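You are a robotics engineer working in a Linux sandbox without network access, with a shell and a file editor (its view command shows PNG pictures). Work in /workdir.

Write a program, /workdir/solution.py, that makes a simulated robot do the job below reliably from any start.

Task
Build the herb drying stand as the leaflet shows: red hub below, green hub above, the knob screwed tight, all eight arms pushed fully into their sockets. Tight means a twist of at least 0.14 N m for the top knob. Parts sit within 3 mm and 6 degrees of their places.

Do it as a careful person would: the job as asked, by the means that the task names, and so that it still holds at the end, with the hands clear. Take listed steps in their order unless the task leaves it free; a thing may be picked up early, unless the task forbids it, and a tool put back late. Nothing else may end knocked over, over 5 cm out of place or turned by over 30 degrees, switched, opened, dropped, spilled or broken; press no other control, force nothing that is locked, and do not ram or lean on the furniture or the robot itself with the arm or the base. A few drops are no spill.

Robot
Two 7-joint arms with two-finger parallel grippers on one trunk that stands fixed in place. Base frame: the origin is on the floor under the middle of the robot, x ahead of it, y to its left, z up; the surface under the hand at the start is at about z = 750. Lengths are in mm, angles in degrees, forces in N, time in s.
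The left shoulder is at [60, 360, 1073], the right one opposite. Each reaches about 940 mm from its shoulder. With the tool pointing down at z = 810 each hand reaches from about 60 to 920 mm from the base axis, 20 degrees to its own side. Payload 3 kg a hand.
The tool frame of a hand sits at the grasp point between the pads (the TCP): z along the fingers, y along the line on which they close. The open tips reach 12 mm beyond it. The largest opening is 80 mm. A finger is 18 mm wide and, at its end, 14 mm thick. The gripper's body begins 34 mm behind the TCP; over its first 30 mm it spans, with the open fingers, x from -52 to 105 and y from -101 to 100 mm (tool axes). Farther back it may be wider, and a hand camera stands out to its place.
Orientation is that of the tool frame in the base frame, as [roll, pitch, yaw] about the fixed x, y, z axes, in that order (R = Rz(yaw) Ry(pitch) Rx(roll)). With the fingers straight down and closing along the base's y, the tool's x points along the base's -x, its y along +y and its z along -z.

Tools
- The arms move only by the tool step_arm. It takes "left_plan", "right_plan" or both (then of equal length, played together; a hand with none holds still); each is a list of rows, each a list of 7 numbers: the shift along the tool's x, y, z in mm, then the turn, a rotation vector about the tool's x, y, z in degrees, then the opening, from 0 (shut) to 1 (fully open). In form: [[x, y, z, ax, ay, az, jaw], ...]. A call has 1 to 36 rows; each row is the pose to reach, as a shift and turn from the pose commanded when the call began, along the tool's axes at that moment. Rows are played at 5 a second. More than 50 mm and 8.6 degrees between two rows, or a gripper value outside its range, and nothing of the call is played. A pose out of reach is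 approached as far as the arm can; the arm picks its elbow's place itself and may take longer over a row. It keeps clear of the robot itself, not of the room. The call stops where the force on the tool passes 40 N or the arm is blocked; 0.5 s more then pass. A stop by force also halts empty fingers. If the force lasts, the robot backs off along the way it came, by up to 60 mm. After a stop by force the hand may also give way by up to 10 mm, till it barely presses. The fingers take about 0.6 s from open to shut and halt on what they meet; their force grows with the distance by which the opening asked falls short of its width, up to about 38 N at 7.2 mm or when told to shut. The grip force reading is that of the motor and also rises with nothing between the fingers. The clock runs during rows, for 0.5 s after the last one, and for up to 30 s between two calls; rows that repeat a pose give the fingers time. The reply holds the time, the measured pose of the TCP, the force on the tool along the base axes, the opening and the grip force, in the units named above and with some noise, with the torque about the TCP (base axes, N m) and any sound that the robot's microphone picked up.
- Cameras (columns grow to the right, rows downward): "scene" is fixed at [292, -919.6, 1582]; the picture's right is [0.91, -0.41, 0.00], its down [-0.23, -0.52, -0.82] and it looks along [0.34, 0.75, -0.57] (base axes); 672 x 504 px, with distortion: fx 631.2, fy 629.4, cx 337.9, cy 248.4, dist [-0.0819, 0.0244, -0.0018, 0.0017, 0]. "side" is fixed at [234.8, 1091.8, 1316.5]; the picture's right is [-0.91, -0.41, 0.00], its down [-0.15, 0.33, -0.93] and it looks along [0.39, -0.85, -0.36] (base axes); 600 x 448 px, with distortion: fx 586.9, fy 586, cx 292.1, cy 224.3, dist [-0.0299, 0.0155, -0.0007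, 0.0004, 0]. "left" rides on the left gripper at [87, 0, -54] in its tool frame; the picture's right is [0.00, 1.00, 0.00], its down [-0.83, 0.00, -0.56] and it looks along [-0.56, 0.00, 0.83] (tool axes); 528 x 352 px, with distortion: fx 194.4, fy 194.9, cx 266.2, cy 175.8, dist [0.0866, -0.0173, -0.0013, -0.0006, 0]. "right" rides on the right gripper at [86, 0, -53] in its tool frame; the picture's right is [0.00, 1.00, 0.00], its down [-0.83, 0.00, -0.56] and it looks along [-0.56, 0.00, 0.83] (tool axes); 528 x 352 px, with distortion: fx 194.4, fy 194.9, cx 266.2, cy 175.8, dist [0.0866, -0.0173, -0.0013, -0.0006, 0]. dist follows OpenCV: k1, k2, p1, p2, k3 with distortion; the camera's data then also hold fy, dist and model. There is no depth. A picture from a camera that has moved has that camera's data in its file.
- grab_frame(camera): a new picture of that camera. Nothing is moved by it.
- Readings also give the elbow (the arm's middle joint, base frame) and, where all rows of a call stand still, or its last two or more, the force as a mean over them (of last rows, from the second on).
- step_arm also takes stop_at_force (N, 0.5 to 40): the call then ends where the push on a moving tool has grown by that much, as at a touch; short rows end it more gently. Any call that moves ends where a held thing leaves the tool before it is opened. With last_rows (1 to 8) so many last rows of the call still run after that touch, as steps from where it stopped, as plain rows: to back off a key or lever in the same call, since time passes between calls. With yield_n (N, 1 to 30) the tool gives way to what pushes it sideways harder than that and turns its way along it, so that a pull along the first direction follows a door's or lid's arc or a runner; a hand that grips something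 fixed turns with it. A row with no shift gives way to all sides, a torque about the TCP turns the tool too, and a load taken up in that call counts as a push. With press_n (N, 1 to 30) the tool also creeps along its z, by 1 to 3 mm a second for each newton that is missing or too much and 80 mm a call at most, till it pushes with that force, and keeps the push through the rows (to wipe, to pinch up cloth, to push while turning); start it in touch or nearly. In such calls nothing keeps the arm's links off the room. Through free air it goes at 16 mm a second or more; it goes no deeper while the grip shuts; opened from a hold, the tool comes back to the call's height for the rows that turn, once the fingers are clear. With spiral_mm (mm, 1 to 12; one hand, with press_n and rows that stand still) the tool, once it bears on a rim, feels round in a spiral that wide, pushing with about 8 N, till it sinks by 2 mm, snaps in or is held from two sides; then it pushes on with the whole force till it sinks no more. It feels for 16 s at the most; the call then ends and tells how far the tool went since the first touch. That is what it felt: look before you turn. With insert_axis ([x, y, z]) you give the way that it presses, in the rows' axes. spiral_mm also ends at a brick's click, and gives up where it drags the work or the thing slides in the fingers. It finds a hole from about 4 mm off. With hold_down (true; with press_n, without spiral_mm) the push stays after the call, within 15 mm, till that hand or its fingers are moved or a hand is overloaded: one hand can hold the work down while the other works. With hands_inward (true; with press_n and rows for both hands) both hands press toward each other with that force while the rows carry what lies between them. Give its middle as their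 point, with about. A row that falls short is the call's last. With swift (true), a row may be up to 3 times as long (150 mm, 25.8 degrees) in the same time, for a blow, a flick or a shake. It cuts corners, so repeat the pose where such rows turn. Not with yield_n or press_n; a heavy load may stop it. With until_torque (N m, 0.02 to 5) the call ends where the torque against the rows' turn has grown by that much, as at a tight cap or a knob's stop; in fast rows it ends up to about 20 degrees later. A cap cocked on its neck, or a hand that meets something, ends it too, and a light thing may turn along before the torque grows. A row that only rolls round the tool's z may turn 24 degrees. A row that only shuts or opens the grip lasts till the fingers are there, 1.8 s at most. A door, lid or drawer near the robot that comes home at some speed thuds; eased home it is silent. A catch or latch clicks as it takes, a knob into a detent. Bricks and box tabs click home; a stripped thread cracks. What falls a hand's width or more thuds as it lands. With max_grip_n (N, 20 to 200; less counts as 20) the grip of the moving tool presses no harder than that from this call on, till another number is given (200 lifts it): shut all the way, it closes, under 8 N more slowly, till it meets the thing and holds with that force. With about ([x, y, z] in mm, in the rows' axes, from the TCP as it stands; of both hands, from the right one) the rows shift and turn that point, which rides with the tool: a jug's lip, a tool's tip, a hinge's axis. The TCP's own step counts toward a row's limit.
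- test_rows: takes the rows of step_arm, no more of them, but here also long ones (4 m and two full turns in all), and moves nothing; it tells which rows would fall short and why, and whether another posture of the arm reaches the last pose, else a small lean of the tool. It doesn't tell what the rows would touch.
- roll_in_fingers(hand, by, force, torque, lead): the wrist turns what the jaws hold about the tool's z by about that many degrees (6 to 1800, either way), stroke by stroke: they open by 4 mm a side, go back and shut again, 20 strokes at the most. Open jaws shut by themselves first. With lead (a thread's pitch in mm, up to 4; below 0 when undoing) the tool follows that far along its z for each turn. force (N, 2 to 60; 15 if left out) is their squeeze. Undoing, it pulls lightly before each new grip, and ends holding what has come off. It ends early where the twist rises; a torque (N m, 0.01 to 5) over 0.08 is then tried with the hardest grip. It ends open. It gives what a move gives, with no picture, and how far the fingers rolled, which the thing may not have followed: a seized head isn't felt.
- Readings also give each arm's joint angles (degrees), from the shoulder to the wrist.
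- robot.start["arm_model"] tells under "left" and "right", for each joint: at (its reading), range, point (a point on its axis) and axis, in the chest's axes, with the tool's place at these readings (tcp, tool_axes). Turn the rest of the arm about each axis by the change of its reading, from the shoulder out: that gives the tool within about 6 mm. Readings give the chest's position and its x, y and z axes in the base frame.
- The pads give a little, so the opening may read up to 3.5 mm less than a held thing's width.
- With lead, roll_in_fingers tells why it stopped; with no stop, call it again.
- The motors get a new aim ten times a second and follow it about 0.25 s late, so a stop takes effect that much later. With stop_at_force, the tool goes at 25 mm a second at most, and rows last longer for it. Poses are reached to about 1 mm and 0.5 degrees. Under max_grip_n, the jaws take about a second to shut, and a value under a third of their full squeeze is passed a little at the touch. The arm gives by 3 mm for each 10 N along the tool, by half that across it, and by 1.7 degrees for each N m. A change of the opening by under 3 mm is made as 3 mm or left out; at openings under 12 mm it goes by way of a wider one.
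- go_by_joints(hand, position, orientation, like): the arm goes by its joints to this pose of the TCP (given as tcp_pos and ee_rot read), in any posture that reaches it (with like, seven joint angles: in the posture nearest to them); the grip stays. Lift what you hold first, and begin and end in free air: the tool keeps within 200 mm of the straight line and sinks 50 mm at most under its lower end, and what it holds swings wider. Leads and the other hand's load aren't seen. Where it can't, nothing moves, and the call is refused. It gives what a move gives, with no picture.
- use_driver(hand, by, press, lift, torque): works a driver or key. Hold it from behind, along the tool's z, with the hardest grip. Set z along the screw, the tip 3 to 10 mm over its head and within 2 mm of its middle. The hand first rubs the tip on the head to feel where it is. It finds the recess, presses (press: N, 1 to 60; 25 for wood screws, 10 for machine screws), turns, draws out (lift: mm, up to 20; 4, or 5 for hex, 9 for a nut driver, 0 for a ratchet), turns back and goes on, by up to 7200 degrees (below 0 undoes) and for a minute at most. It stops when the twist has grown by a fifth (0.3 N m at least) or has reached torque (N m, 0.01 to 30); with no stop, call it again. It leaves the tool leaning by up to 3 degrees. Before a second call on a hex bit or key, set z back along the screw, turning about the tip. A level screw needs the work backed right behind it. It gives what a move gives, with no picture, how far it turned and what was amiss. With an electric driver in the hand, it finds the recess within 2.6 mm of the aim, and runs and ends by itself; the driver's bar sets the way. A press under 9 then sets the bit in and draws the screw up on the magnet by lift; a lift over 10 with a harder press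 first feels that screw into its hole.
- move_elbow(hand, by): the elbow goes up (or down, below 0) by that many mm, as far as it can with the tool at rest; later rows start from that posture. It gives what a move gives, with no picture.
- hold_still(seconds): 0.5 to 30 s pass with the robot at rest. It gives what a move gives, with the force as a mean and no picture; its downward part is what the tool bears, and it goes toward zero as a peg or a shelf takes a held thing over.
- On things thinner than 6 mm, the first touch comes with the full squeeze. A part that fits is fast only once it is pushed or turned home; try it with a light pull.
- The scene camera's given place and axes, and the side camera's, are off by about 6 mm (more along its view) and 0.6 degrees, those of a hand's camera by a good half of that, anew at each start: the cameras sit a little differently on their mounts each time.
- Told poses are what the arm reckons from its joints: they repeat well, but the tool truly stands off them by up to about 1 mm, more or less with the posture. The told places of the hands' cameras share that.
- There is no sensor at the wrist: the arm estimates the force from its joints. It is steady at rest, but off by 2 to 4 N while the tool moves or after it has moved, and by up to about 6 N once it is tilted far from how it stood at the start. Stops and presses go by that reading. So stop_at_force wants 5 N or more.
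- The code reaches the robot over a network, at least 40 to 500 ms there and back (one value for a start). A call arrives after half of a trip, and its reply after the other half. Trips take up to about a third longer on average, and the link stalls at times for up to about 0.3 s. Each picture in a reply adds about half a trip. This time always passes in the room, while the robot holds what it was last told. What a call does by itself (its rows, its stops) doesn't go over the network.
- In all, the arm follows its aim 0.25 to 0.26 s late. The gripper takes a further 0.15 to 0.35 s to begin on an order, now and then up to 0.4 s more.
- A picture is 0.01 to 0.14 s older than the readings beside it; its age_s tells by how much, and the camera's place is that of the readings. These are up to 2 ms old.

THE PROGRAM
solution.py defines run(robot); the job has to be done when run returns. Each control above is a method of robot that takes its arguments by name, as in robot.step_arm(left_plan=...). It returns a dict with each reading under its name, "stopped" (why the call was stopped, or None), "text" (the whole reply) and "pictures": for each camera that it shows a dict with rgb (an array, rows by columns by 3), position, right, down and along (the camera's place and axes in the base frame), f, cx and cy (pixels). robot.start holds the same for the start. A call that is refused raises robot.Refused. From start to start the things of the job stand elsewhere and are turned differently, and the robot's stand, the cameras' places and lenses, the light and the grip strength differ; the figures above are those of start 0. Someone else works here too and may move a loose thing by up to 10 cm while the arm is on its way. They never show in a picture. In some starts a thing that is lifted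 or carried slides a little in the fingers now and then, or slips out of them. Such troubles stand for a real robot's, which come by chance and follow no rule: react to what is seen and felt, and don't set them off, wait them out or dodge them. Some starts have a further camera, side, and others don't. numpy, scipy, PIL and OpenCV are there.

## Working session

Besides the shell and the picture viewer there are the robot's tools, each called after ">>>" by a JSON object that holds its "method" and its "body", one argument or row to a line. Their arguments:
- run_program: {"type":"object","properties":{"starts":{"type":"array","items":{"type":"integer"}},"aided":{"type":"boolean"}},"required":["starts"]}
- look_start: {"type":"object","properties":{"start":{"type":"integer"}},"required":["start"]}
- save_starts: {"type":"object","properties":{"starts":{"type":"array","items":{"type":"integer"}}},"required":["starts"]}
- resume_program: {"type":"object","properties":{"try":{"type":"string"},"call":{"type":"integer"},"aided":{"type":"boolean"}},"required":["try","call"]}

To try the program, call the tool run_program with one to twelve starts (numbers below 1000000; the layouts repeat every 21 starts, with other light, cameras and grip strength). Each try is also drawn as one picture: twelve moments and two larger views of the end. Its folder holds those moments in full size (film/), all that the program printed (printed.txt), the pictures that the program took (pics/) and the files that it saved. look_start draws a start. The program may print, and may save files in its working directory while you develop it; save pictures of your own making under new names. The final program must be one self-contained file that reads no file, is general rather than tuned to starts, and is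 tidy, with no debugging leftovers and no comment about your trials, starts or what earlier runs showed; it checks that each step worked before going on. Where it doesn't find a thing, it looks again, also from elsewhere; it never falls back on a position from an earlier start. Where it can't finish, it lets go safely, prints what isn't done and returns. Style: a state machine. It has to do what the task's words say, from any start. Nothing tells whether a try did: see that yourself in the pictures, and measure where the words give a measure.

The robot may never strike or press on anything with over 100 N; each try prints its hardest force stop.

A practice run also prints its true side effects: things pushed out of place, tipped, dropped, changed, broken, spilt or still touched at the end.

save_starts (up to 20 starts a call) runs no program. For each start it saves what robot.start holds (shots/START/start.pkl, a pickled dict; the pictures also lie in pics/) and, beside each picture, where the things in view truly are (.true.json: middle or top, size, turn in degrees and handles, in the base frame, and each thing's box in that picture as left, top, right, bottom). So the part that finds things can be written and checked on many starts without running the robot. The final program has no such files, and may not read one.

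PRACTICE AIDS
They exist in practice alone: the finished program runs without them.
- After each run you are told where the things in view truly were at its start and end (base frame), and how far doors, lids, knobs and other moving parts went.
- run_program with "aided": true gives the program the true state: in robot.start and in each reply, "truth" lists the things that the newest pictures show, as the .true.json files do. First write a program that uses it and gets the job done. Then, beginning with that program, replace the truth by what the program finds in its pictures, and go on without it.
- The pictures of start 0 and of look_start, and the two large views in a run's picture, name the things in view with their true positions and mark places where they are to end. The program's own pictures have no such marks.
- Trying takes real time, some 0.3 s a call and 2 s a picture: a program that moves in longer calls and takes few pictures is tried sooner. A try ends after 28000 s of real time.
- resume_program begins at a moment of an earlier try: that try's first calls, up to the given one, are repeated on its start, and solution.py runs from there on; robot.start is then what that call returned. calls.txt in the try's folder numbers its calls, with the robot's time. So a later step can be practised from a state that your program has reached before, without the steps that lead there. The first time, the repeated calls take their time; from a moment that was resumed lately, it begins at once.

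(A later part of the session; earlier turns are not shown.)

>>> {"method": "run_program", "body": {
  "starts": [330,332,331,317,315,322,400,401,402,403,404,405],
  "aided": false
}}

```text
start 330: the program ran to its end; ended at 1677 s after 648 calls; force stops 0; side effects: none; picture: runs/040_start330/film.png
truly, at the start (base frame, mm): herb stand post middle [850.0, 141.0, 782.0], turned 157.0 degrees; hub spacer middle [648.0, -136.0, 774.0], turned -112.0 degrees; drying arm middle [770.0, 145.0, 773.0], turned 0.0 degrees; drying arm middle [724.0, 145.0, 773.0], turned 0.0 degrees; drying arm middle [678.0, 145.0, 773.0], turned 0.0 degrees; drying arm middle [632.0, 145.0, 773.0], turned 0.0 degrees; red hub middle [838.0, -250.0, 772.0], turned -45.0 degrees; drying arm middle [770.0, -345.0, 773.0], turned 0.0 degrees; drying arm middle [724.0, -345.0, 773.0], turned 0.0 degrees; drying arm middle [678.0, -345.0, 773.0], turned 0.0 degrees; drying arm middle [632.0, -345.0, 773.0], turned 0.0 degrees; green hub middle [911.0, -418.0, 765.0], turned 80.0 degrees; top knob middle [691.0, -231.0, 775.0], turned 174.0 degrees; herb stand work board middle [740.0, -100.0, 765.0], turned -90.0 degrees; herb stand foot middle [790.0, -100.0, 773.0], turned -90.0 degrees
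truly, at the end (base frame, mm): herb stand post middle [752.0, -100.0, 876.0], turned -105.0 degrees; hub spacer middle [753.0, -101.0, 933.0], turned -113.0 degrees; drying arm middle [774.0, -20.0, 917.0], turned -10.0 degrees; drying arm middle [825.0, -59.0, 974.0], turned -42.0 degrees; drying arm middle [672.0, -79.0, 918.0], turned 67.0 degrees; drying arm middle [711.0, -28.0, 973.0], turned 56.0 degrees; red hub middle [753.0, -100.0, 905.0], turned -15.0 degrees; drying arm middle [833.0, -121.0, 917.0], turned 71.0 degrees; drying arm middle [731.0, -181.0, 917.0], turned -20.0 degrees; drying arm middle [795.0, -172.0, 973.0], turned 9.0 degrees; drying arm middle [681.0, -142.0, 974.0], turned -79.0 degrees; green hub middle [753.0, -100.0, 961.0], turned 165.0 degrees; top knob middle [752.0, -100.0, 990.0], turned -23.0 degrees
truly, parts that move: kitchen scale tare button slides from 0 (shut) to 2 (open) mm: -0 at the start, -0 to -0 on the way, -0 at the end; salad spinner crank turns from 0 (shut) to 360 (open) degrees: 0 at the start, 0 to 0 on the way, 0 at the end
mode None
gather: the fingers shut to 33 mm on the green
post: in place
red: in place
spacer: in place
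fetch: the green had to be moved first
green: in place
knob: in place
knob: tight
red arm 1: in place
red arm 2: in place
red arm 3: in place
red arm 4: in place
green arm 1: in place
green arm 2: in place
green arm 3: in place
green arm 4: in place
The stand is built.

start 332: the program ran to its end; ended at 1551 s after 598 calls; force stops 0; side effects: none; picture: runs/040_start332/film.png
truly, at the start (base frame, mm): herb stand post middle [850.0, 241.0, 782.0], turned 161.0 degrees; hub spacer middle [673.0, 58.0, 774.0], turned 105.0 degrees; drying arm middle [770.0, 245.0, 773.0], turned 0.0 degrees; drying arm middle [724.0, 245.0, 773.0], turned 0.0 degrees; drying arm middle [678.0, 245.0, 773.0], turned 0.0 degrees; drying arm middle [632.0, 245.0, 773.0], turned 0.0 degrees; red hub middle [881.0, -142.0, 772.0], turned -113.0 degrees; drying arm middle [770.0, -245.0, 773.0], turned 0.0 degrees; drying arm middle [724.0, -245.0, 773.0], turned 0.0 degrees; drying arm middle [678.0, -245.0, 773.0], turned 0.0 degrees; drying arm middle [632.0, -245.0, 773.0], turned 0.0 degrees; green hub middle [839.0, -357.0, 772.0], turned -96.0 degrees; top knob middle [774.0, -118.0, 775.0], turned -139.0 degrees; herb stand work board middle [740.0, 0.0, 765.0], turned -90.0 degrees
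truly, at the end (base frame, mm): herb stand post middle [754.0, -15.0, 876.0], turned -109.0 degrees; hub spacer middle [753.0, -15.0, 933.0], turned 103.0 degrees; drying arm middle [782.0, 64.0, 917.0], turned -13.0 degrees; drying arm middle [675.0, 13.0, 917.0], turned 66.0 degrees; drying arm middle [829.0, 21.0, 974.0], turned -47.0 degrees; drying arm middle [718.0, 60.0, 973.0], turned 51.0 degrees; red hub middle [754.0, -15.0, 905.0], turned -109.0 degrees; drying arm middle [833.0, -42.0, 917.0], turned 66.0 degrees; drying arm middle [727.0, -93.0, 917.0], turned -24.0 degrees; drying arm middle [790.0, -90.0, 973.0], turned 14.0 degrees; drying arm middle [679.0, -51.0, 974.0], turned -111.0 degrees; green hub middle [754.0, -15.0, 961.0], turned -109.0 degrees; top knob middle [754.0, -15.0, 990.0], turned -39.0 degrees
truly, parts that move: kitchen scale tare button slides from 0 (shut) to 2 (open) mm: -0 at the start, -0 to -0 on the way, -0 at the end
mode None
post: in place
red: in place
spacer: in place
green: in place
knob: in place
knob: tight
red arm 1: in place
red arm 2: in place
red arm 3: in place
red arm 4: in place
green arm 1: in place
green arm 2: in place
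green arm 3: in place
green arm 4: in place
The stand is built.

start 331: the program ran to its end; ended at 1519 s after 623 calls; force stops 0; side effects: none; picture: runs/040_start331/film.png
truly, at the start (base frame, mm): herb stand post middle [850.0, 141.0, 782.0], turned 159.0 degrees; hub spacer middle [627.0, -41.0, 774.0], turned 92.0 degrees; drying arm middle [770.0, 145.0, 773.0], turned 0.0 degrees; drying arm middle [724.0, 145.0, 773.0], turned 0.0 degrees; drying arm middle [678.0, 145.0, 773.0], turned 0.0 degrees; drying arm middle [632.0, 145.0, 773.0], turned 0.0 degrees; red hub middle [838.0, -250.0, 772.0], turned -45.0 degrees; drying arm middle [770.0, -345.0, 773.0], turned 0.0 degrees; drying arm middle [724.0, -345.0, 773.0], turned 0.0 degrees; drying arm middle [678.0, -345.0, 773.0], turned 0.0 degrees; drying arm middle [632.0, -345.0, 773.0], turned 0.0 degrees; green hub middle [866.0, -404.0, 772.0], turned 57.0 degrees; top knob middle [682.0, -60.0, 775.0], turned 159.0 degrees; herb stand work board middle [740.0, -100.0, 765.0], turned -90.0 degrees
truly, at the end (base frame, mm): herb stand post middle [754.0, -112.0, 876.0], turned -102.0 degrees; hub spacer middle [755.0, -112.0, 933.0], turned 109.0 degrees; drying arm middle [773.0, -31.0, 917.0], turned -8.0 degrees; drying arm middle [825.0, -68.0, 973.0], turned -32.0 degrees; drying arm middle [673.0, -94.0, 917.0], turned 103.0 degrees; drying arm middle [710.0, -42.0, 973.0], turned 58.0 degrees; red hub middle [754.0, -112.0, 905.0], turned -13.0 degrees; drying arm middle [836.0, -130.0, 917.0], turned 73.0 degrees; drying arm middle [736.0, -193.0, 917.0], turned -17.0 degrees; drying arm middle [799.0, -183.0, 973.0], turned 7.0 degrees; drying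 arm middle [684.0, -157.0, 973.0], turned -81.0 degrees; green hub middle [754.0, -112.0, 961.0], turned 77.0 degrees; top knob middle [754.0, -112.0, 990.0], turned -57.0 degrees
mode None
post: in place
red: in place
spacer: in place
green: in place
knob: in place
knob: tight
red arm 1: in place
red arm 2: in place
red arm 3: in place
red arm 4: in place
green arm 1: in place
green arm 2: in place
green arm 3: in place
green arm 4: in place
The stand is built.

start 317: the program ran to its end; ended at 1528 s after 633 calls; force stops 0; side effects: none; picture: runs/040_start317/film.png
truly, at the start (base frame, mm): herb stand post middle [850.0, 191.0, 782.0], turned 160.0 degrees; hub spacer middle [624.0, 5.0, 774.0], turned -104.0 degrees; drying arm middle [770.0, 195.0, 773.0], turned 0.0 degrees; drying arm middle [724.0, 195.0, 773.0], turned 0.0 degrees; drying arm middle [678.0, 195.0, 773.0], turned 0.0 degrees; drying arm middle [632.0, 195.0, 773.0], turned 0.0 degrees; red hub middle [860.0, -181.0, 772.0], turned 141.0 degrees; drying arm middle [770.0, -295.0, 773.0], turned 0.0 degrees; drying arm middle [724.0, -295.0, 773.0], turned 0.0 degrees; drying arm middle [678.0, -295.0, 773.0], turned 0.0 degrees; drying arm middle [632.0, -295.0, 773.0], turned 0.0 degrees; green hub middle [870.0, -326.0, 772.0], turned 2.0 degrees; top knob middle [678.0, -87.0, 775.0], turned 136.0 degrees; herb stand work board middle [740.0, -50.0, 765.0], turned -90.0 degrees
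truly, at the end (base frame, mm): herb stand post middle [751.0, -51.0, 876.0], turned -110.0 degrees; hub spacer middle [751.0, -51.0, 933.0], turned -82.0 degrees; drying arm middle [779.0, 27.0, 917.0], turned -15.0 degrees; drying arm middle [673.0, -23.0, 917.0], turned 66.0 degrees; drying arm middle [826.0, -16.0, 973.0], turned -44.0 degrees; drying arm middle [716.0, 24.0, 973.0], turned 51.0 degrees; red hub middle [751.0, -51.0, 905.0], turned 160.0 degrees; drying arm middle [830.0, -79.0, 917.0], turned 66.0 degrees; drying arm middle [723.0, -129.0, 917.0], turned -24.0 degrees; drying arm middle [787.0, -126.0, 974.0], turned 10.0 degrees; drying arm middle [676.0, -86.0, 974.0], turned -84.0 degrees; green hub middle [751.0, -51.0, 961.0], turned -20.0 degrees; top knob middle [751.0, -51.0, 990.0], turned -50.0 degrees
mode None
post: in place
red: in place
spacer: in place
green: in place
knob: in place
knob: tight
red arm 1: in place
red arm 2: in place
red arm 3: in place
red arm 4: in place
green arm 1: in place
green arm 2: in place
green arm 3: in place
green arm 4: in place
The stand is built.

start 315: the program ran to its end; ended at 1699 s after 613 calls; force stops 0; side effects: none; picture: runs/040_start315/film.png
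truly, at the start (base frame, mm): herb stand post middle [850.0, 291.0, 782.0], turned 158.0 degrees; hub spacer middle [606.0, 18.0, 774.0], turned -37.0 degrees; drying arm middle [770.0, 295.0, 773.0], turned 0.0 degrees; drying arm middle [724.0, 295.0, 773.0], turned 0.0 degrees; drying arm middle [678.0, 295.0, 773.0], turned 0.0 degrees; drying arm middle [632.0, 295.0, 773.0], turned 0.0 degrees; red hub middle [878.0, -111.0, 772.0], turned 135.0 degrees; drying arm middle [770.0, -195.0, 773.0], turned 0.0 degrees; drying arm middle [724.0, -195.0, 773.0], turned 0.0 degrees; drying arm middle [678.0, -195.0, 773.0], turned 0.0 degrees; drying arm middle [632.0, -195.0, 773.0], turned 0.0 degrees; green hub middle [874.0, -289.0, 772.0], turned -46.0 degrees; top knob middle [660.0, -70.0, 775.0], turned -78.0 degrees; herb stand work board middle [740.0, 50.0, 765.0], turned -90.0 degrees
truly, at the end (base frame, mm): herb stand post middle [752.0, 50.0, 876.0], turned -67.0 degrees; hub spacer middle [753.0, 50.0, 933.0], turned -59.0 degrees; drying arm middle [829.0, 82.0, 917.0], turned -63.0 degrees; drying arm middle [720.0, 127.0, 917.0], turned 27.0 degrees; drying arm middle [784.0, 128.0, 973.0], turned 3.0 degrees; drying arm middle [675.0, 83.0, 974.0], turned 86.0 degrees; red hub middle [752.0, 50.0, 905.0], turned 113.0 degrees; drying arm middle [784.0, -27.0, 917.0], turned 11.0 degrees; drying arm middle [675.0, 18.0, 917.0], turned -63.0 degrees; drying arm middle [829.0, 19.0, 973.0], turned 42.0 degrees; drying arm middle [720.0, -26.0, 973.0], turned -48.0 degrees; green hub middle [752.0, 51.0, 961.0], turned -68.0 degrees; top knob middle [752.0, 50.0, 990.0], turned 71.0 degrees
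truly, parts that move: kitchen scale tare button slides from 0 (shut) to 2 (open) mm: -0 at the start, -0 to -0 on the way, -0 at the end
mode None
post: in place
red: in place
spacer: in place
green: in place
knob: in place
knob: tight
red arm 1: in place
red arm 2: in place
red arm 3: in place
red arm 4: in place
green arm 1: in place
green arm 2: in place
green arm 3: in place
green arm 4: in place
The stand is built.

start 322: the program ran to its end; ended at 358 s after 116 calls; force stops 0; side effects: none; picture: runs/040_start322/film.png
truly, at the start (base frame, mm): herb stand post middle [850.0, 291.0, 782.0], turned 155.0 degrees; hub spacer middle [638.0, 70.0, 774.0], turned -172.0 degrees; drying arm middle [770.0, 295.0, 773.0], turned 0.0 degrees; drying arm middle [724.0, 295.0, 773.0], turned 0.0 degrees; drying arm middle [678.0, 295.0, 773.0], turned 0.0 degrees; drying arm middle [632.0, 295.0, 773.0], turned 0.0 degrees; red hub middle [658.0, -23.0, 772.0], turned 117.0 degrees; drying arm middle [770.0, -195.0, 773.0], turned 0.0 degrees; drying arm middle [724.0, -195.0, 773.0], turned 0.0 degrees; drying arm middle [678.0, -195.0, 773.0], turned 0.0 degrees; drying arm middle [632.0, -195.0, 773.0], turned 0.0 degrees; green hub middle [837.0, -295.0, 772.0], turned 29.0 degrees; top knob middle [908.0, 85.0, 766.0], turned 142.0 degrees; herb stand work board middle [740.0, 50.0, 765.0], turned -90.0 degrees; herb stand foot middle [790.0, 50.0, 773.0], turned -90.0 degrees
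truly, at the end (base frame, mm): herb stand post middle [850.0, 291.0, 782.0], turned 123.0 degrees; hub spacer middle [638.0, 70.0, 774.0], turned -171.0 degrees; drying arm middle [770.0, 295.0, 773.0], turned 0.0 degrees; drying arm middle [724.0, 295.0, 773.0], turned 0.0 degrees; drying arm middle [678.0, 295.0, 773.0], turned 0.0 degrees; drying arm middle [632.0, 295.0, 773.0], turned 0.0 degrees; red hub middle [658.0, -23.0, 772.0], turned 117.0 degrees; drying arm middle [770.0, -195.0, 773.0], turned 0.0 degrees; drying arm middle [724.0, -195.0, 773.0], turned 0.0 degrees; drying arm middle [678.0, -195.0, 773.0], turned 0.0 degrees; drying arm middle [632.0, -195.0, 773.0], turned 0.0 degrees; green hub middle [837.0, -295.0, 772.0], turned 29.0 degrees; top knob middle [908.0, 85.0, 766.0], turned 142.0 degrees
truly, parts that move: kitchen scale tare button slides from 0 (shut) to 2 (open) mm: -0 at the start, -0 to -0 on the way, -0 at the end
mode None
gather: the knob lies where no hand can take it
gather: the knob lies where no hand can take it
gather: the knob lies where no hand can take it
gather: the knob lies where no hand can take it
gather: the knob lies where no hand can take it
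gather: the knob lies where no hand can take it
gather: the knob lies where no hand can take it
gather: the knob lies where no hand can take it
gather: the knob lies where no hand can take it
Not done: post, red, spacer, green, knob, red arm 1, red arm 2, red arm 3, red arm 4, green arm 1, green arm 2, green arm 3, green arm 4, tightening the knob

start 400: the program ran to its end; ended at 1988 s after 783 calls; force stops 0; side effects: none; picture: runs/040_start400/film.png
truly, at the start (base frame, mm): herb stand post middle [850.0, 191.0, 782.0], turned 160.0 degrees; hub spacer middle [645.0, -20.0, 774.0], turned -124.0 degrees; drying arm middle [770.0, 195.0, 773.0], turned 0.0 degrees; drying arm middle [724.0, 195.0, 773.0], turned 0.0 degrees; drying arm middle [678.0, 195.0, 773.0], turned 0.0 degrees; drying arm middle [632.0, 195.0, 773.0], turned 0.0 degrees; red hub middle [739.0, -167.0, 772.0], turned 87.0 degrees; drying arm middle [770.0, -295.0, 773.0], turned 0.0 degrees; drying arm middle [724.0, -295.0, 773.0], turned 0.0 degrees; drying arm middle [678.0, -295.0, 773.0], turned 0.0 degrees; drying arm middle [632.0, -295.0, 773.0], turned 0.0 degrees; green hub middle [901.0, -289.0, 769.0], turned 2.0 degrees; top knob middle [826.0, -144.0, 775.0], turned -149.0 degrees; herb stand work board middle [740.0, -50.0, 765.0], turned -90.0 degrees; herb stand foot middle [790.0, -50.0, 773.0], turned -90.0 degrees
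truly, at the end (base frame, mm): herb stand post middle [752.0, -50.0, 876.0], turned -110.0 degrees; hub spacer middle [752.0, -49.0, 933.0], turned -112.0 degrees; drying arm middle [780.0, 29.0, 917.0], turned -15.0 degrees; drying arm middle [674.0, -21.0, 917.0], turned 65.0 degrees; drying arm middle [827.0, -15.0, 973.0], turned -40.0 degrees; drying arm middle [717.0, 25.0, 973.0], turned 50.0 degrees; red hub middle [752.0, -50.0, 905.0], turned 70.0 degrees; drying arm middle [830.0, -78.0, 917.0], turned 65.0 degrees; drying arm middle [724.0, -128.0, 917.0], turned -25.0 degrees; drying arm middle [787.0, -125.0, 973.0], turned 2.0 degrees; drying arm middle [676.0, -85.0, 973.0], turned -88.0 degrees; green hub middle [752.0, -50.0, 961.0], turned 70.0 degrees; top knob middle [752.0, -50.0, 990.0], turned -13.0 degrees
truly, parts that move: kitchen scale tare button slides from 0 (shut) to 2 (open) mm: -0 at the start, -0 to -0 on the way, -0 at the end
mode side
post: in place
fetch: the red had to be moved first
red: in place
spacer: in place
green: in place
put_in: the knob has shifted in the fingers
knob: in place
knob: tight
red arm 1: in place
red arm 2: in place
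red arm 3: in place
red arm 4: in place
green arm 1: in place
green arm 2: in place
put_in: the green arm 3 has shifted in the fingers
put_in: the green arm 3 has shifted in the fingers
green arm 3: in place
green arm 4: in place
The stand is built.

start 401: the program ran to its end; ended at 1939 s after 800 calls; force stops 0; side effects: none; picture: runs/040_start401/film.png
truly, at the start (base frame, mm): herb stand post middle [850.0, 191.0, 782.0], turned 160.0 degrees; hub spacer middle [624.0, 5.0, 774.0], turned -104.0 degrees; drying arm middle [770.0, 195.0, 773.0], turned 0.0 degrees; drying arm middle [724.0, 195.0, 773.0], turned 0.0 degrees; drying arm middle [678.0, 195.0, 773.0], turned 0.0 degrees; drying arm middle [632.0, 195.0, 773.0], turned 0.0 degrees; red hub middle [860.0, -181.0, 772.0], turned 141.0 degrees; drying arm middle [770.0, -295.0, 773.0], turned 0.0 degrees; drying arm middle [724.0, -295.0, 773.0], turned 0.0 degrees; drying arm middle [678.0, -295.0, 773.0], turned 0.0 degrees; drying arm middle [632.0, -295.0, 773.0], turned 0.0 degrees; green hub middle [870.0, -326.0, 772.0], turned 2.0 degrees; top knob middle [678.0, -87.0, 775.0], turned 136.0 degrees; herb stand work board middle [740.0, -50.0, 765.0], turned -90.0 degrees; herb stand foot middle [790.0, -50.0, 773.0], turned -90.0 degrees
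truly, at the end (base frame, mm): herb stand post middle [752.0, -50.0, 876.0], turned -110.0 degrees; hub spacer middle [751.0, -50.0, 933.0], turned 41.0 degrees; drying arm middle [780.0, 28.0, 918.0], turned -10.0 degrees; drying arm middle [674.0, -22.0, 917.0], turned 65.0 degrees; drying arm middle [827.0, -15.0, 973.0], turned -42.0 degrees; drying arm middle [716.0, 25.0, 973.0], turned 50.0 degrees; red hub middle [752.0, -50.0, 905.0], turned 160.0 degrees; drying arm middle [830.0, -78.0, 918.0], turned 62.0 degrees; drying arm middle [724.0, -128.0, 917.0], turned -25.0 degrees; drying arm middle [787.0, -126.0, 973.0], turned 3.0 degrees; drying arm middle [676.0, -86.0, 974.0], turned -84.0 degrees; green hub middle [752.0, -50.0, 961.0], turned 70.0 degrees; top knob middle [752.0, -50.0, 990.0], turned -62.0 degrees
mode side
post: in place
red: in place
put_in: the spacer has shifted in the fingers
put_in: the spacer has shifted in the fingers
spacer: in place
green: in place
put_in: the knob has shifted in the fingers
put_in: the knob has shifted in the fingers
knob: in place
knob: tight
red arm 1: in place
red arm 2: in place
red arm 3: in place
red arm 4: in place
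put_in: the green arm 1 has shifted in the fingers
put_in: the green arm 1 could not be put in as it was held
green arm 1: in place
green arm 2: in place
green arm 3: in place
green arm 4: in place
The stand is built.

start 402: the program ran to its end; ended at 1840 s after 681 calls; force stops 0; side effects: none; picture: runs/040_start402/film.png
truly, at the start (base frame, mm): herb stand post middle [850.0, 141.0, 782.0], turned 158.0 degrees; hub spacer middle [612.0, -74.0, 774.0], turned 168.0 degrees; drying arm middle [770.0, 145.0, 773.0], turned 0.0 degrees; drying arm middle [724.0, 145.0, 773.0], turned 0.0 degrees; drying arm middle [678.0, 145.0, 773.0], turned 0.0 degrees; drying arm middle [632.0, 145.0, 773.0], turned 0.0 degrees; red hub middle [838.0, -250.0, 772.0], turned -45.0 degrees; drying arm middle [770.0, -345.0, 773.0], turned 0.0 degrees; drying arm middle [724.0, -345.0, 773.0], turned 0.0 degrees; drying arm middle [678.0, -345.0, 773.0], turned 0.0 degrees; drying arm middle [632.0, -345.0, 773.0], turned 0.0 degrees; green hub middle [884.0, -424.0, 772.0], turned -106.0 degrees; top knob middle [667.0, -154.0, 775.0], turned -166.0 degrees
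truly, at the end (base frame, mm): herb stand post middle [752.0, -101.0, 876.0], turned -102.0 degrees; hub spacer middle [752.0, -102.0, 933.0], turned -159.0 degrees; drying arm middle [767.0, -19.0, 917.0], turned -15.0 degrees; drying arm middle [822.0, -56.0, 973.0], turned -46.0 degrees; drying arm middle [670.0, -86.0, 917.0], turned 105.0 degrees; drying arm middle [707.0, -31.0, 973.0], turned 58.0 degrees; red hub middle [752.0, -101.0, 905.0], turned -11.0 degrees; drying arm middle [834.0, -117.0, 917.0], turned 75.0 degrees; drying arm middle [736.0, -183.0, 917.0], turned -22.0 degrees; drying arm middle [798.0, -172.0, 973.0], turned 10.0 degrees; drying arm middle [682.0, -147.0, 973.0], turned -79.0 degrees; green hub middle [752.0, -101.0, 961.0], turned -102.0 degrees; top knob middle [752.0, -101.0, 990.0], turned -13.0 degrees
mode lay
post: in place
red: in place
spacer: in place
green: in place
knob: in place
knob: tight
red arm 1: in place
red arm 2: in place
red arm 3: in place
red arm 4: in place
green arm 1: in place
green arm 2: in place
put_in: no place to lay the arm down
green arm 3: in place
green arm 4: in place
The stand is built.

start 403: the program ran to its end; ended at 2946 s after 957 calls; force stops 0; side effects: none; picture: runs/040_start403/film.png
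truly, at the start (base frame, mm): herb stand post middle [850.0, 191.0, 782.0], turned 161.0 degrees; hub spacer middle [610.0, -2.0, 774.0], turned -74.0 degrees; drying arm middle [770.0, 195.0, 773.0], turned 0.0 degrees; drying arm middle [724.0, 195.0, 773.0], turned 0.0 degrees; drying arm middle [678.0, 195.0, 773.0], turned 0.0 degrees; drying arm middle [632.0, 195.0, 773.0], turned 0.0 degrees; red hub middle [900.0, -201.0, 769.0], turned -30.0 degrees; drying arm middle [770.0, -295.0, 773.0], turned 0.0 degrees; drying arm middle [724.0, -295.0, 773.0], turned 0.0 degrees; drying arm middle [678.0, -295.0, 773.0], turned 0.0 degrees; drying arm middle [632.0, -295.0, 773.0], turned 0.0 degrees; green hub middle [882.0, -345.0, 772.0], turned -83.0 degrees; top knob middle [733.0, -149.0, 775.0], turned 138.0 degrees; herb stand work board middle [740.0, -50.0, 765.0], turned -90.0 degrees; herb stand foot middle [790.0, -50.0, 773.0], turned -90.0 degrees
truly, at the end (base frame, mm): herb stand post middle [750.0, -50.0, 876.0], turned -109.0 degrees; hub spacer middle [750.0, -50.0, 933.0], turned -16.0 degrees; drying arm middle [777.0, 29.0, 917.0], turned -23.0 degrees; drying arm middle [672.0, -23.0, 917.0], turned 67.0 degrees; drying arm middle [634.0, 72.0, 765.0], turned -30.0 degrees; drying arm middle [825.0, -13.0, 973.0], turned -38.0 degrees; red hub middle [751.0, -50.0, 905.0], turned -18.0 degrees; drying arm middle [830.0, -76.0, 917.0], turned 67.0 degrees; drying arm middle [724.0, -129.0, 917.0], turned -30.0 degrees; drying arm middle [678.0, -295.0, 773.0], turned 0.0 degrees; drying arm middle [632.0, -295.0, 773.0], turned 0.0 degrees; green hub middle [750.0, -50.0, 961.0], turned -19.0 degrees; top knob middle [750.0, -50.0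, 990.0], turned -55.0 degrees
mode lay
post: in place
red: in place
put_in: the spacer is not clearly seen in the fingers
put_in: the post and the spacer are not clearly seen together
put_in: the spacer is not clearly seen in the fingers
spacer: in place
green: in place
knob: in place
knob: tight
red arm 1: in place
red arm 2: in place
red arm 3: in place
red arm 4: in place
fetch: the arm lies where no hand can take it
green arm 1: in place
fetch: the arm had to be moved first
fetch: the arm had to be moved first
fetch: the arm had to be moved first
fetch: the arm had to be moved first
fetch: the arm had to be moved first
fetch: the arm had to be moved first
fetch: the arm had to be moved first
fetch: the arm had to be moved first
fetch: the arm had to be moved first
Not done: green arm 1, green arm 2, green arm 3, green arm 4

start 404: the program ran to its end; ended at 1638 s after 688 calls; force stops 0; side effects: none; picture: runs/040_start404/film.png
truly, at the start (base frame, mm): herb stand post middle [850.0, 91.0, 782.0], turned 157.0 degrees; hub spacer middle [616.0, -152.0, 774.0], turned 54.0 degrees; drying arm middle [770.0, 95.0, 773.0], turned 0.0 degrees; drying arm middle [724.0, 95.0, 773.0], turned 0.0 degrees; drying arm middle [678.0, 95.0, 773.0], turned 0.0 degrees; drying arm middle [632.0, 95.0, 773.0], turned 0.0 degrees; red hub middle [838.0, -300.0, 772.0], turned -45.0 degrees; drying arm middle [770.0, -395.0, 773.0], turned 0.0 degrees; drying arm middle [724.0, -395.0, 773.0], turned 0.0 degrees; drying arm middle [678.0, -395.0, 773.0], turned 0.0 degrees; drying arm middle [632.0, -395.0, 773.0], turned 0.0 degrees; green hub middle [908.0, -440.0, 767.0], turned 16.0 degrees; top knob middle [679.0, -287.0, 775.0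], turned 159.0 degrees; herb stand work board middle [740.0, -150.0, 765.0], turned -90.0 degrees; herb stand foot middle [790.0, -150.0, 773.0], turned -90.0 degrees
truly, at the end (base frame, mm): herb stand post middle [751.0, -152.0, 876.0], turned -99.0 degrees; hub spacer middle [751.0, -151.0, 933.0], turned 75.0 degrees; drying arm middle [764.0, -70.0, 918.0], turned -3.0 degrees; drying arm middle [699.0, -80.0, 974.0], turned 51.0 degrees; drying arm middle [818.0, -103.0, 973.0], turned -34.0 degrees; drying arm middle [669.0, -138.0, 917.0], turned -95.0 degrees; red hub middle [751.0, -152.0, 905.0], turned -9.0 degrees; drying arm middle [833.0, -165.0, 917.0], turned 76.0 degrees; drying arm middle [737.0, -234.0, 918.0], turned -16.0 degrees; drying arm middle [800.0, -219.0, 974.0], turned 16.0 degrees; drying arm middle [679.0, -204.0, 973.0], turned -75.0 degrees; green hub middle [751.0, -151.0, 961.0], turned 171.0 degrees; top knob middle [751.0, -152.0, 990.0], turned -47.0 degrees
mode short
post: in place
red: in place
spacer: in place
green: in place
fetch: the knob is no longer where it was
knob: in place
knob: tight
red arm 1: in place
put_in: the red arm 2 is not seen in its place
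red arm 2: in place
red arm 3: in place
red arm 4: in place
green arm 1: in place
green arm 2: in place
green arm 3: in place
green arm 4: in place
The stand is built.

start 405: the program ran to its end; ended at 2739 s after 890 calls; force stops 1, the hardest at 40 N; side effects: none; picture: runs/040_start405/film.png
truly, at the start (base frame, mm): herb stand post middle [850.0, 241.0, 782.0], turned 158.0 degrees; hub spacer middle [659.0, -6.0, 774.0], turned -29.0 degrees; drying arm middle [770.0, 245.0, 773.0], turned 0.0 degrees; drying arm middle [724.0, 245.0, 773.0], turned 0.0 degrees; drying arm middle [678.0, 245.0, 773.0], turned 0.0 degrees; drying arm middle [632.0, 245.0, 773.0], turned 0.0 degrees; red hub middle [903.0, -122.0, 768.0], turned 83.0 degrees; drying arm middle [770.0, -245.0, 773.0], turned 0.0 degrees; drying arm middle [724.0, -245.0, 773.0], turned 0.0 degrees; drying arm middle [678.0, -245.0, 773.0], turned 0.0 degrees; drying arm middle [632.0, -245.0, 773.0], turned 0.0 degrees; green hub middle [854.0, -308.0, 772.0], turned 56.0 degrees; top knob middle [682.0, -138.0, 775.0], turned -9.0 degrees; herb stand work board middle [740.0, 0.0, 765.0], turned -90.0 degrees; herb stand foot middle [790.0, 0.0, 773.0], turned -90.0 degrees
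truly, at the end (base frame, mm): herb stand post middle [719.0, 1.0, 876.0], turned -72.0 degrees; hub spacer middle [720.0, 2.0, 933.0], turned 5.0 degrees; drying arm middle [693.0, 82.0, 917.0], turned -138.0 degrees; drying arm middle [745.0, -81.0, 917.0], turned 22.0 degrees; drying arm middle [640.0, -24.0, 917.0], turned 103.0 degrees; drying arm middle [754.0, 77.0, 973.0], turned 1.0 degrees; red hub middle [719.0, 2.0, 905.0], turned 108.0 degrees; drying arm middle [798.0, 27.0, 917.0], turned 103.0 degrees; drying arm middle [644.0, 36.0, 973.0], turned 91.0 degrees; drying arm middle [795.0, -33.0, 973.0], turned 40.0 degrees; drying arm middle [684.0, -76.0, 973.0], turned 180.0 degrees; green hub middle [719.0, 2.0, 961.0], turned 110.0 degrees; top knob middle [719.0, 1.0, 990.0], turned -167.0 degrees
mode short
post: in place
red: in place
spacer: in place
green: in place
knob: in place
knob: tight
red arm 1: in place
fetch: the left hand was held up lifting the arm: stopped in row 3 (left hand): the held thing left the tool; the commanded pose is now the measured one
put_in: the red arm 2 is not seen in its place
put_in: the red and the arm are not clearly seen together
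put_in: the red arm 2 has shifted in the fingers
put_in: the red arm 3 could not be put in as it was held
red arm 3: in place
red arm 4: in place
green arm 1: in place
green arm 2: in place
green arm 3: in place
green arm 4: in place
inspect: the red arm 2 is not in its place
fetch: the right arm did not get through: stopped (right hand): the force on the tool passed its limit at 40 N (the readings are from after the stop); the commanded pose is now the measured one
The stand is built.
```

```bash
cd /workdir && ls runs | tail -30 && wc -l src/* && cat runs/040_start322/log.txt | head -80
```

```text
037_start220
037_start221
037_start222
037_start223
037_start229
037_start26
038_start315
038_start316
038_start317
038_start318
038_start322
038_start324
038_start329
038_start330
038_start331
038_start332
038_start333
038_start335
040_start315
040_start317
040_start322
040_start330
040_start331
040_start332
040_start400
040_start401
040_start402
040_start403
040_start404
040_start405
    83 src/a_geometry.py
   129 src/b_shape.py
   112 src/c_parts.py
   260 src/d_vision.py
    91 src/e_arm.py
    71 src/f_rig.py
   190 src/g_room.py
   212 src/h_find.py
   208 src/i_plan.py
   242 src/j_bench.py
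   490 src/k_skills.py
   216 src/l_job.py
  2304 total
[   1|   0.0|c0|v-1] == survey post
[  16|   0.0|c0|v-1] board False [741.  52. 759.] [150.39 422.08] {'left': array([1.06, 1.01, 0.93], dtype=float32), 'right': array([1.01, 1.03, 0.96], dtype=float32)}
[  20|   5.6|c1|v-1]   vantage left n6 far267 rise79 head162 lean35 1.6s
[  23|   8.5|c3|v0]   vantage left n6 far293 rise87 head-146 lean23 1.5s
[  30|  17.1|c7|v1]   vantage right n6 far252 rise86 head-74 lean27 2.7s
[  58|  21.8|c10|v2] board True [739.26  48.56 759.  ] [152.74 423.85] {'left': array([1.07, 1.01, 0.93], dtype=float32), 'right': array([1.02, 1.03, 0.95], dtype=float32)}
[ 386|  21.8|c10|v2] stock [('foot', 789, 51, 768), ('red', 658, -22, 771), ('green', 837, -296, 773), ('spacer', 639, 70, 774), ('knob', 901, 85, 775), ('post', 848, 303, 781), ('arm', 674, -194, 773), ('arm', 769, -194, 773), ('arm', 627, -194, 773), ('arm', 631, 294, 773), ('arm', 722, -194, 773), ('arm', 722, 295, 773), ('arm', 676, 294, 773), ('arm', 767, 295, 773)]
[ 386|  21.8|c10|v2] == learn_cameras post
[ 396|  21.8|c10|v2]   vantage right n6 far155 rise56 head-88 lean13 9.3s
[ 422|  53.8|c12|v3]   vantage right n6 far168 rise58 head99 lean22 16.6s
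[ 436|  60.2|c14|v4]   vantage right n6 far151 rise43 head-172 lean19 10.3s
[ 450|  69.5|c16|v5]   vantage right n6 far147 rise36 head-127 lean20 8.7s
[ 460|  74.5|c18|v6]   vantage right n6 far157 rise65 head-4 lean10 7.0s
[ 488|  82.0|c21|v7] mount right [ 0.14 -2.17  5.38  0.1  -0.33 -0.09]
[ 510|  82.0|c21|v7] board True [738.37  47.39 759.  ] [150.15 421.76] {'left': array([1.07, 1.01, 0.93], dtype=float32), 'right': array([1.02, 1.03, 0.95], dtype=float32)}
[ 510|  82.0|c21|v7] == learn_cameras post
[ 530|  96.7|c23|v7]   vantage left n6 far143 rise64 head104 lean3 14.2s
[ 549| 104.1|c26|v8]   vantage left n6 far158 rise64 head-97 lean25 14.2s
[ 566| 111.3|c28|v9]   vantage left n6 far145 rise37 head170 lean29 12.5s
[ 580| 120.0|c30|v10]   vantage left n6 far171 rise44 head40 lean42 7.8s
[ 595| 128.1|c32|v11]   vantage left n6 far150 rise34 head115 lean42 8.5s
[ 628| 136.2|c35|v12] mount left [-2.63  2.93 -4.97  0.48  0.1   0.33]
[ 650| 136.2|c35|v12] board True [739.02  49.   759.  ] [150.41 423.09] {'left': array([1.07, 1.01, 0.93], dtype=float32), 'right': array([1.02, 1.03, 0.95], dtype=float32)}
[ 650| 136.2|c35|v12] == place_foot post
[ 660| 136.2|c35|v12]   vantage left n6 far147 rise71 head88 lean8 10.1s
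[ 666| 151.2|c37|v13]   measure foot [13] 0.99 [174] [ 0.8   0.05  0.7  -0.52 -0.18  0.11]
[ 666| 151.2|c37|v13]   located foot [790.94  50.22 769.7 ] [-0.    0.01  1.  ]
[ 668| 151.2|c37|v13]   plan foot [790.94  50.22 769.7 ] left c0.2 w41.7 lean7 z32 tilt7/7 gc0.0
[ 671| 157.2|c40|v14]   measure foot [13, 14] 0.92 [174 209] [-0.12  0.06  1.   -0.04 -0.31  0.14]
[ 675| 163.1|c43|v14]   took 41.4 22.9
[ 683| 169.3|c47|v15]   measure foot [15] 0.84 [208] [ 0.69  0.3   0.17  0.08 -0.76  2.21]
[ 683| 169.3|c47|v15] == gather post
[ 685| 169.3|c47|v15]   plan green [ 837.6 -299.4  772. ] right c0.9 w42.8 lean8 z17 tilt8/8 gc0.0
[ 686| 169.3|c47|v15]   plan knob [909.16  85.32 767.37] NONE
[ 694| 169.3|c47|v15]   vantage left n6 far169 rise68 head177 lean20 8.4s
[ 698| 177.6|c50|v16]   measure knob [16] 0.91 [121] [-0.43 -0.3  -0.53 -3.74 -2.99  2.79]
[ 698| 177.6|c50|v16]   located knob [908.87  85.   766.4 ] [0.4  0.06 0.91]
[ 699| 177.6|c50|v16]   plan knob [908.87  85.   766.4 ] NONE
[ 699| 177.6|c50|v16]   plan knob [908.87  85.   766.4 ] NONE
[ 699| 177.6|c50|v16] PRINT gather: the knob lies where no hand can take it
[ 699| 177.6|c50|v16] == recover post
[ 703| 177.6|c50|v16]   vantage left n6 far191 rise58 head-156 lean14 4.0s
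[ 706| 181.4|c52|v17]   measure foot [17] 0.99 [218] [-0.18 -0.25  0.09  0.07 -0.25  0.36]
[ 707| 181.4|c52|v17]   measure foot [17] 0.99 [218] [-0.02 -0.01  0.12  0.26 -0.84  0.07]
[ 714| 181.4|c52|v17]   vantage left n6 far196 rise50 head98 lean16 7.7s
[ 717| 187.2|c54|v18]   measure foot [17, 18] 0.94 [218 217] [-0.05 -0.06  0.15 -0.35  0.52 -0.22]
[ 718| 187.2|c54|v18]   measure foot [17, 18] 0.94 [218 220] [-0.03 -0.03  0.19 -0.37 -0.39 -0.02]
[ 721| 187.2|c54|v18]   vantage left n6 far192 rise58 head27 lean15 3.4s
[ 724| 192.2|c56|v19]   measure foot [17, 18, 19] 0.93 [218 219 217] [-0.32 -0.02  0.17  0.11  0.31 -0.01]
[ 724| 192.2|c56|v19]   measure foot [17, 18, 19] 0.93 [218 218 217] [-0.02 -0.01  0.26 -0.38  0.    0.01]
[ 731| 192.2|c56|v19]   in joint post 0.06 -0.4
[ 731| 192.2|c56|v19] == gather post
[ 732| 192.2|c56|v19]   plan green [ 837.6 -299.4  772. ] right c1.1 w42.8 lean15 z17 tilt15/15 gc0.0
[ 732| 192.2|c56|v19]   plan knob [908.87  85.   766.4 ] NONE
[ 735| 192.2|c56|v19]   vantage left n6 far151 rise75 head91 lean10 3.1s
[ 739| 199.6|c58|v20]   measure knob [20] 0.89 [93] [-1.23 -0.94 -0.39 -4.29  1.25  2.97]
[ 739| 199.6|c58|v20]   located knob [907.6   83.85 765.98] [0.37 0.18 0.91]
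[ 739| 199.6|c58|v20]   plan knob [907.6   83.85 765.98] NONE
[ 739| 199.6|c58|v20]   plan knob [907.6   83.85 765.98] NONE
[ 739| 199.6|c58|v20] PRINT gather: the knob lies where no hand can take it
[ 739| 199.6|c58|v20] == recover post
[ 740| 199.6|c58|v20]   vantage left n6 far193 rise59 head27 lean4 0.6s
[ 742| 202.8|c60|v21]   measure foot [21] 0.94 [216] [-0.1  -0.18  0.17  0.19  0.4  -0.62]
[ 743| 202.8|c60|v21]   measure foot [21] 0.94 [216] [-0.01 -0.    0.23 -0.29  0.5  -0.18]
[ 748| 202.8|c60|v21]   vantage left n6 far193 rise59 head174 lean2 5.2s
[ 751| 208.9|c62|v22]   measure foot [21, 22] 0.96 [217 218] [ 0.33  0.11  0.23 -0.17 -0.52  0.42]
[ 752| 208.9|c62|v22]   measure foot [21, 22] 0.96 [217 218] [ 0.03  0.01  0.32 -0.18 -0.18  0.05]
[ 755| 208.9|c62|v22]   vantage left n6 far193 rise46 head-106 lean1 3.7s
[ 759| 213.8|c64|v23]   measure foot [21, 22, 23] 0.95 [218 218 205] [ 0.42  0.37  0.15  0.22 -0.32  0.03]
[ 760| 213.8|c64|v23]   measure foot [21, 22, 23] 0.95 [218 218 205] [ 0.02  0.03  0.3   0.2  -0.35 -0.01]
[ 765| 213.8|c64|v23]   in joint post 0.02 -0.3
[ 765| 213.8|c64|v23] == gather post
[ 765| 213.8|c64|v23]   plan green [ 837.6 -299.4  772. ] right c1.1 w42.8 lean8 z17 tilt8/8 gc0.0
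[ 766| 213.8|c64|v23]   plan knob [907.6   83.85 765.98] NONE
[ 772| 213.8|c64|v23]   vantage left n6 far149 rise77 head-178 lean30 6.2s
[ 775| 220.6|c66|v24]   measure knob [24] 0.87 [106] [ 0.16  0.44  0.99 -0.92 -0.53  0.66]
[ 775| 220.6|c66|v24]   located knob [907.47  84.37 767.24] [0.35 0.19 0.92]
[ 776| 220.6|c66|v24]   plan knob [907.47  84.37 767.24] NONE
[ 776| 220.6|c66|v24]   plan knob [907.47  84.37 767.24] NONE
[ 776| 220.6|c66|v24] PRINT gather: the knob lies where no hand can take it
```

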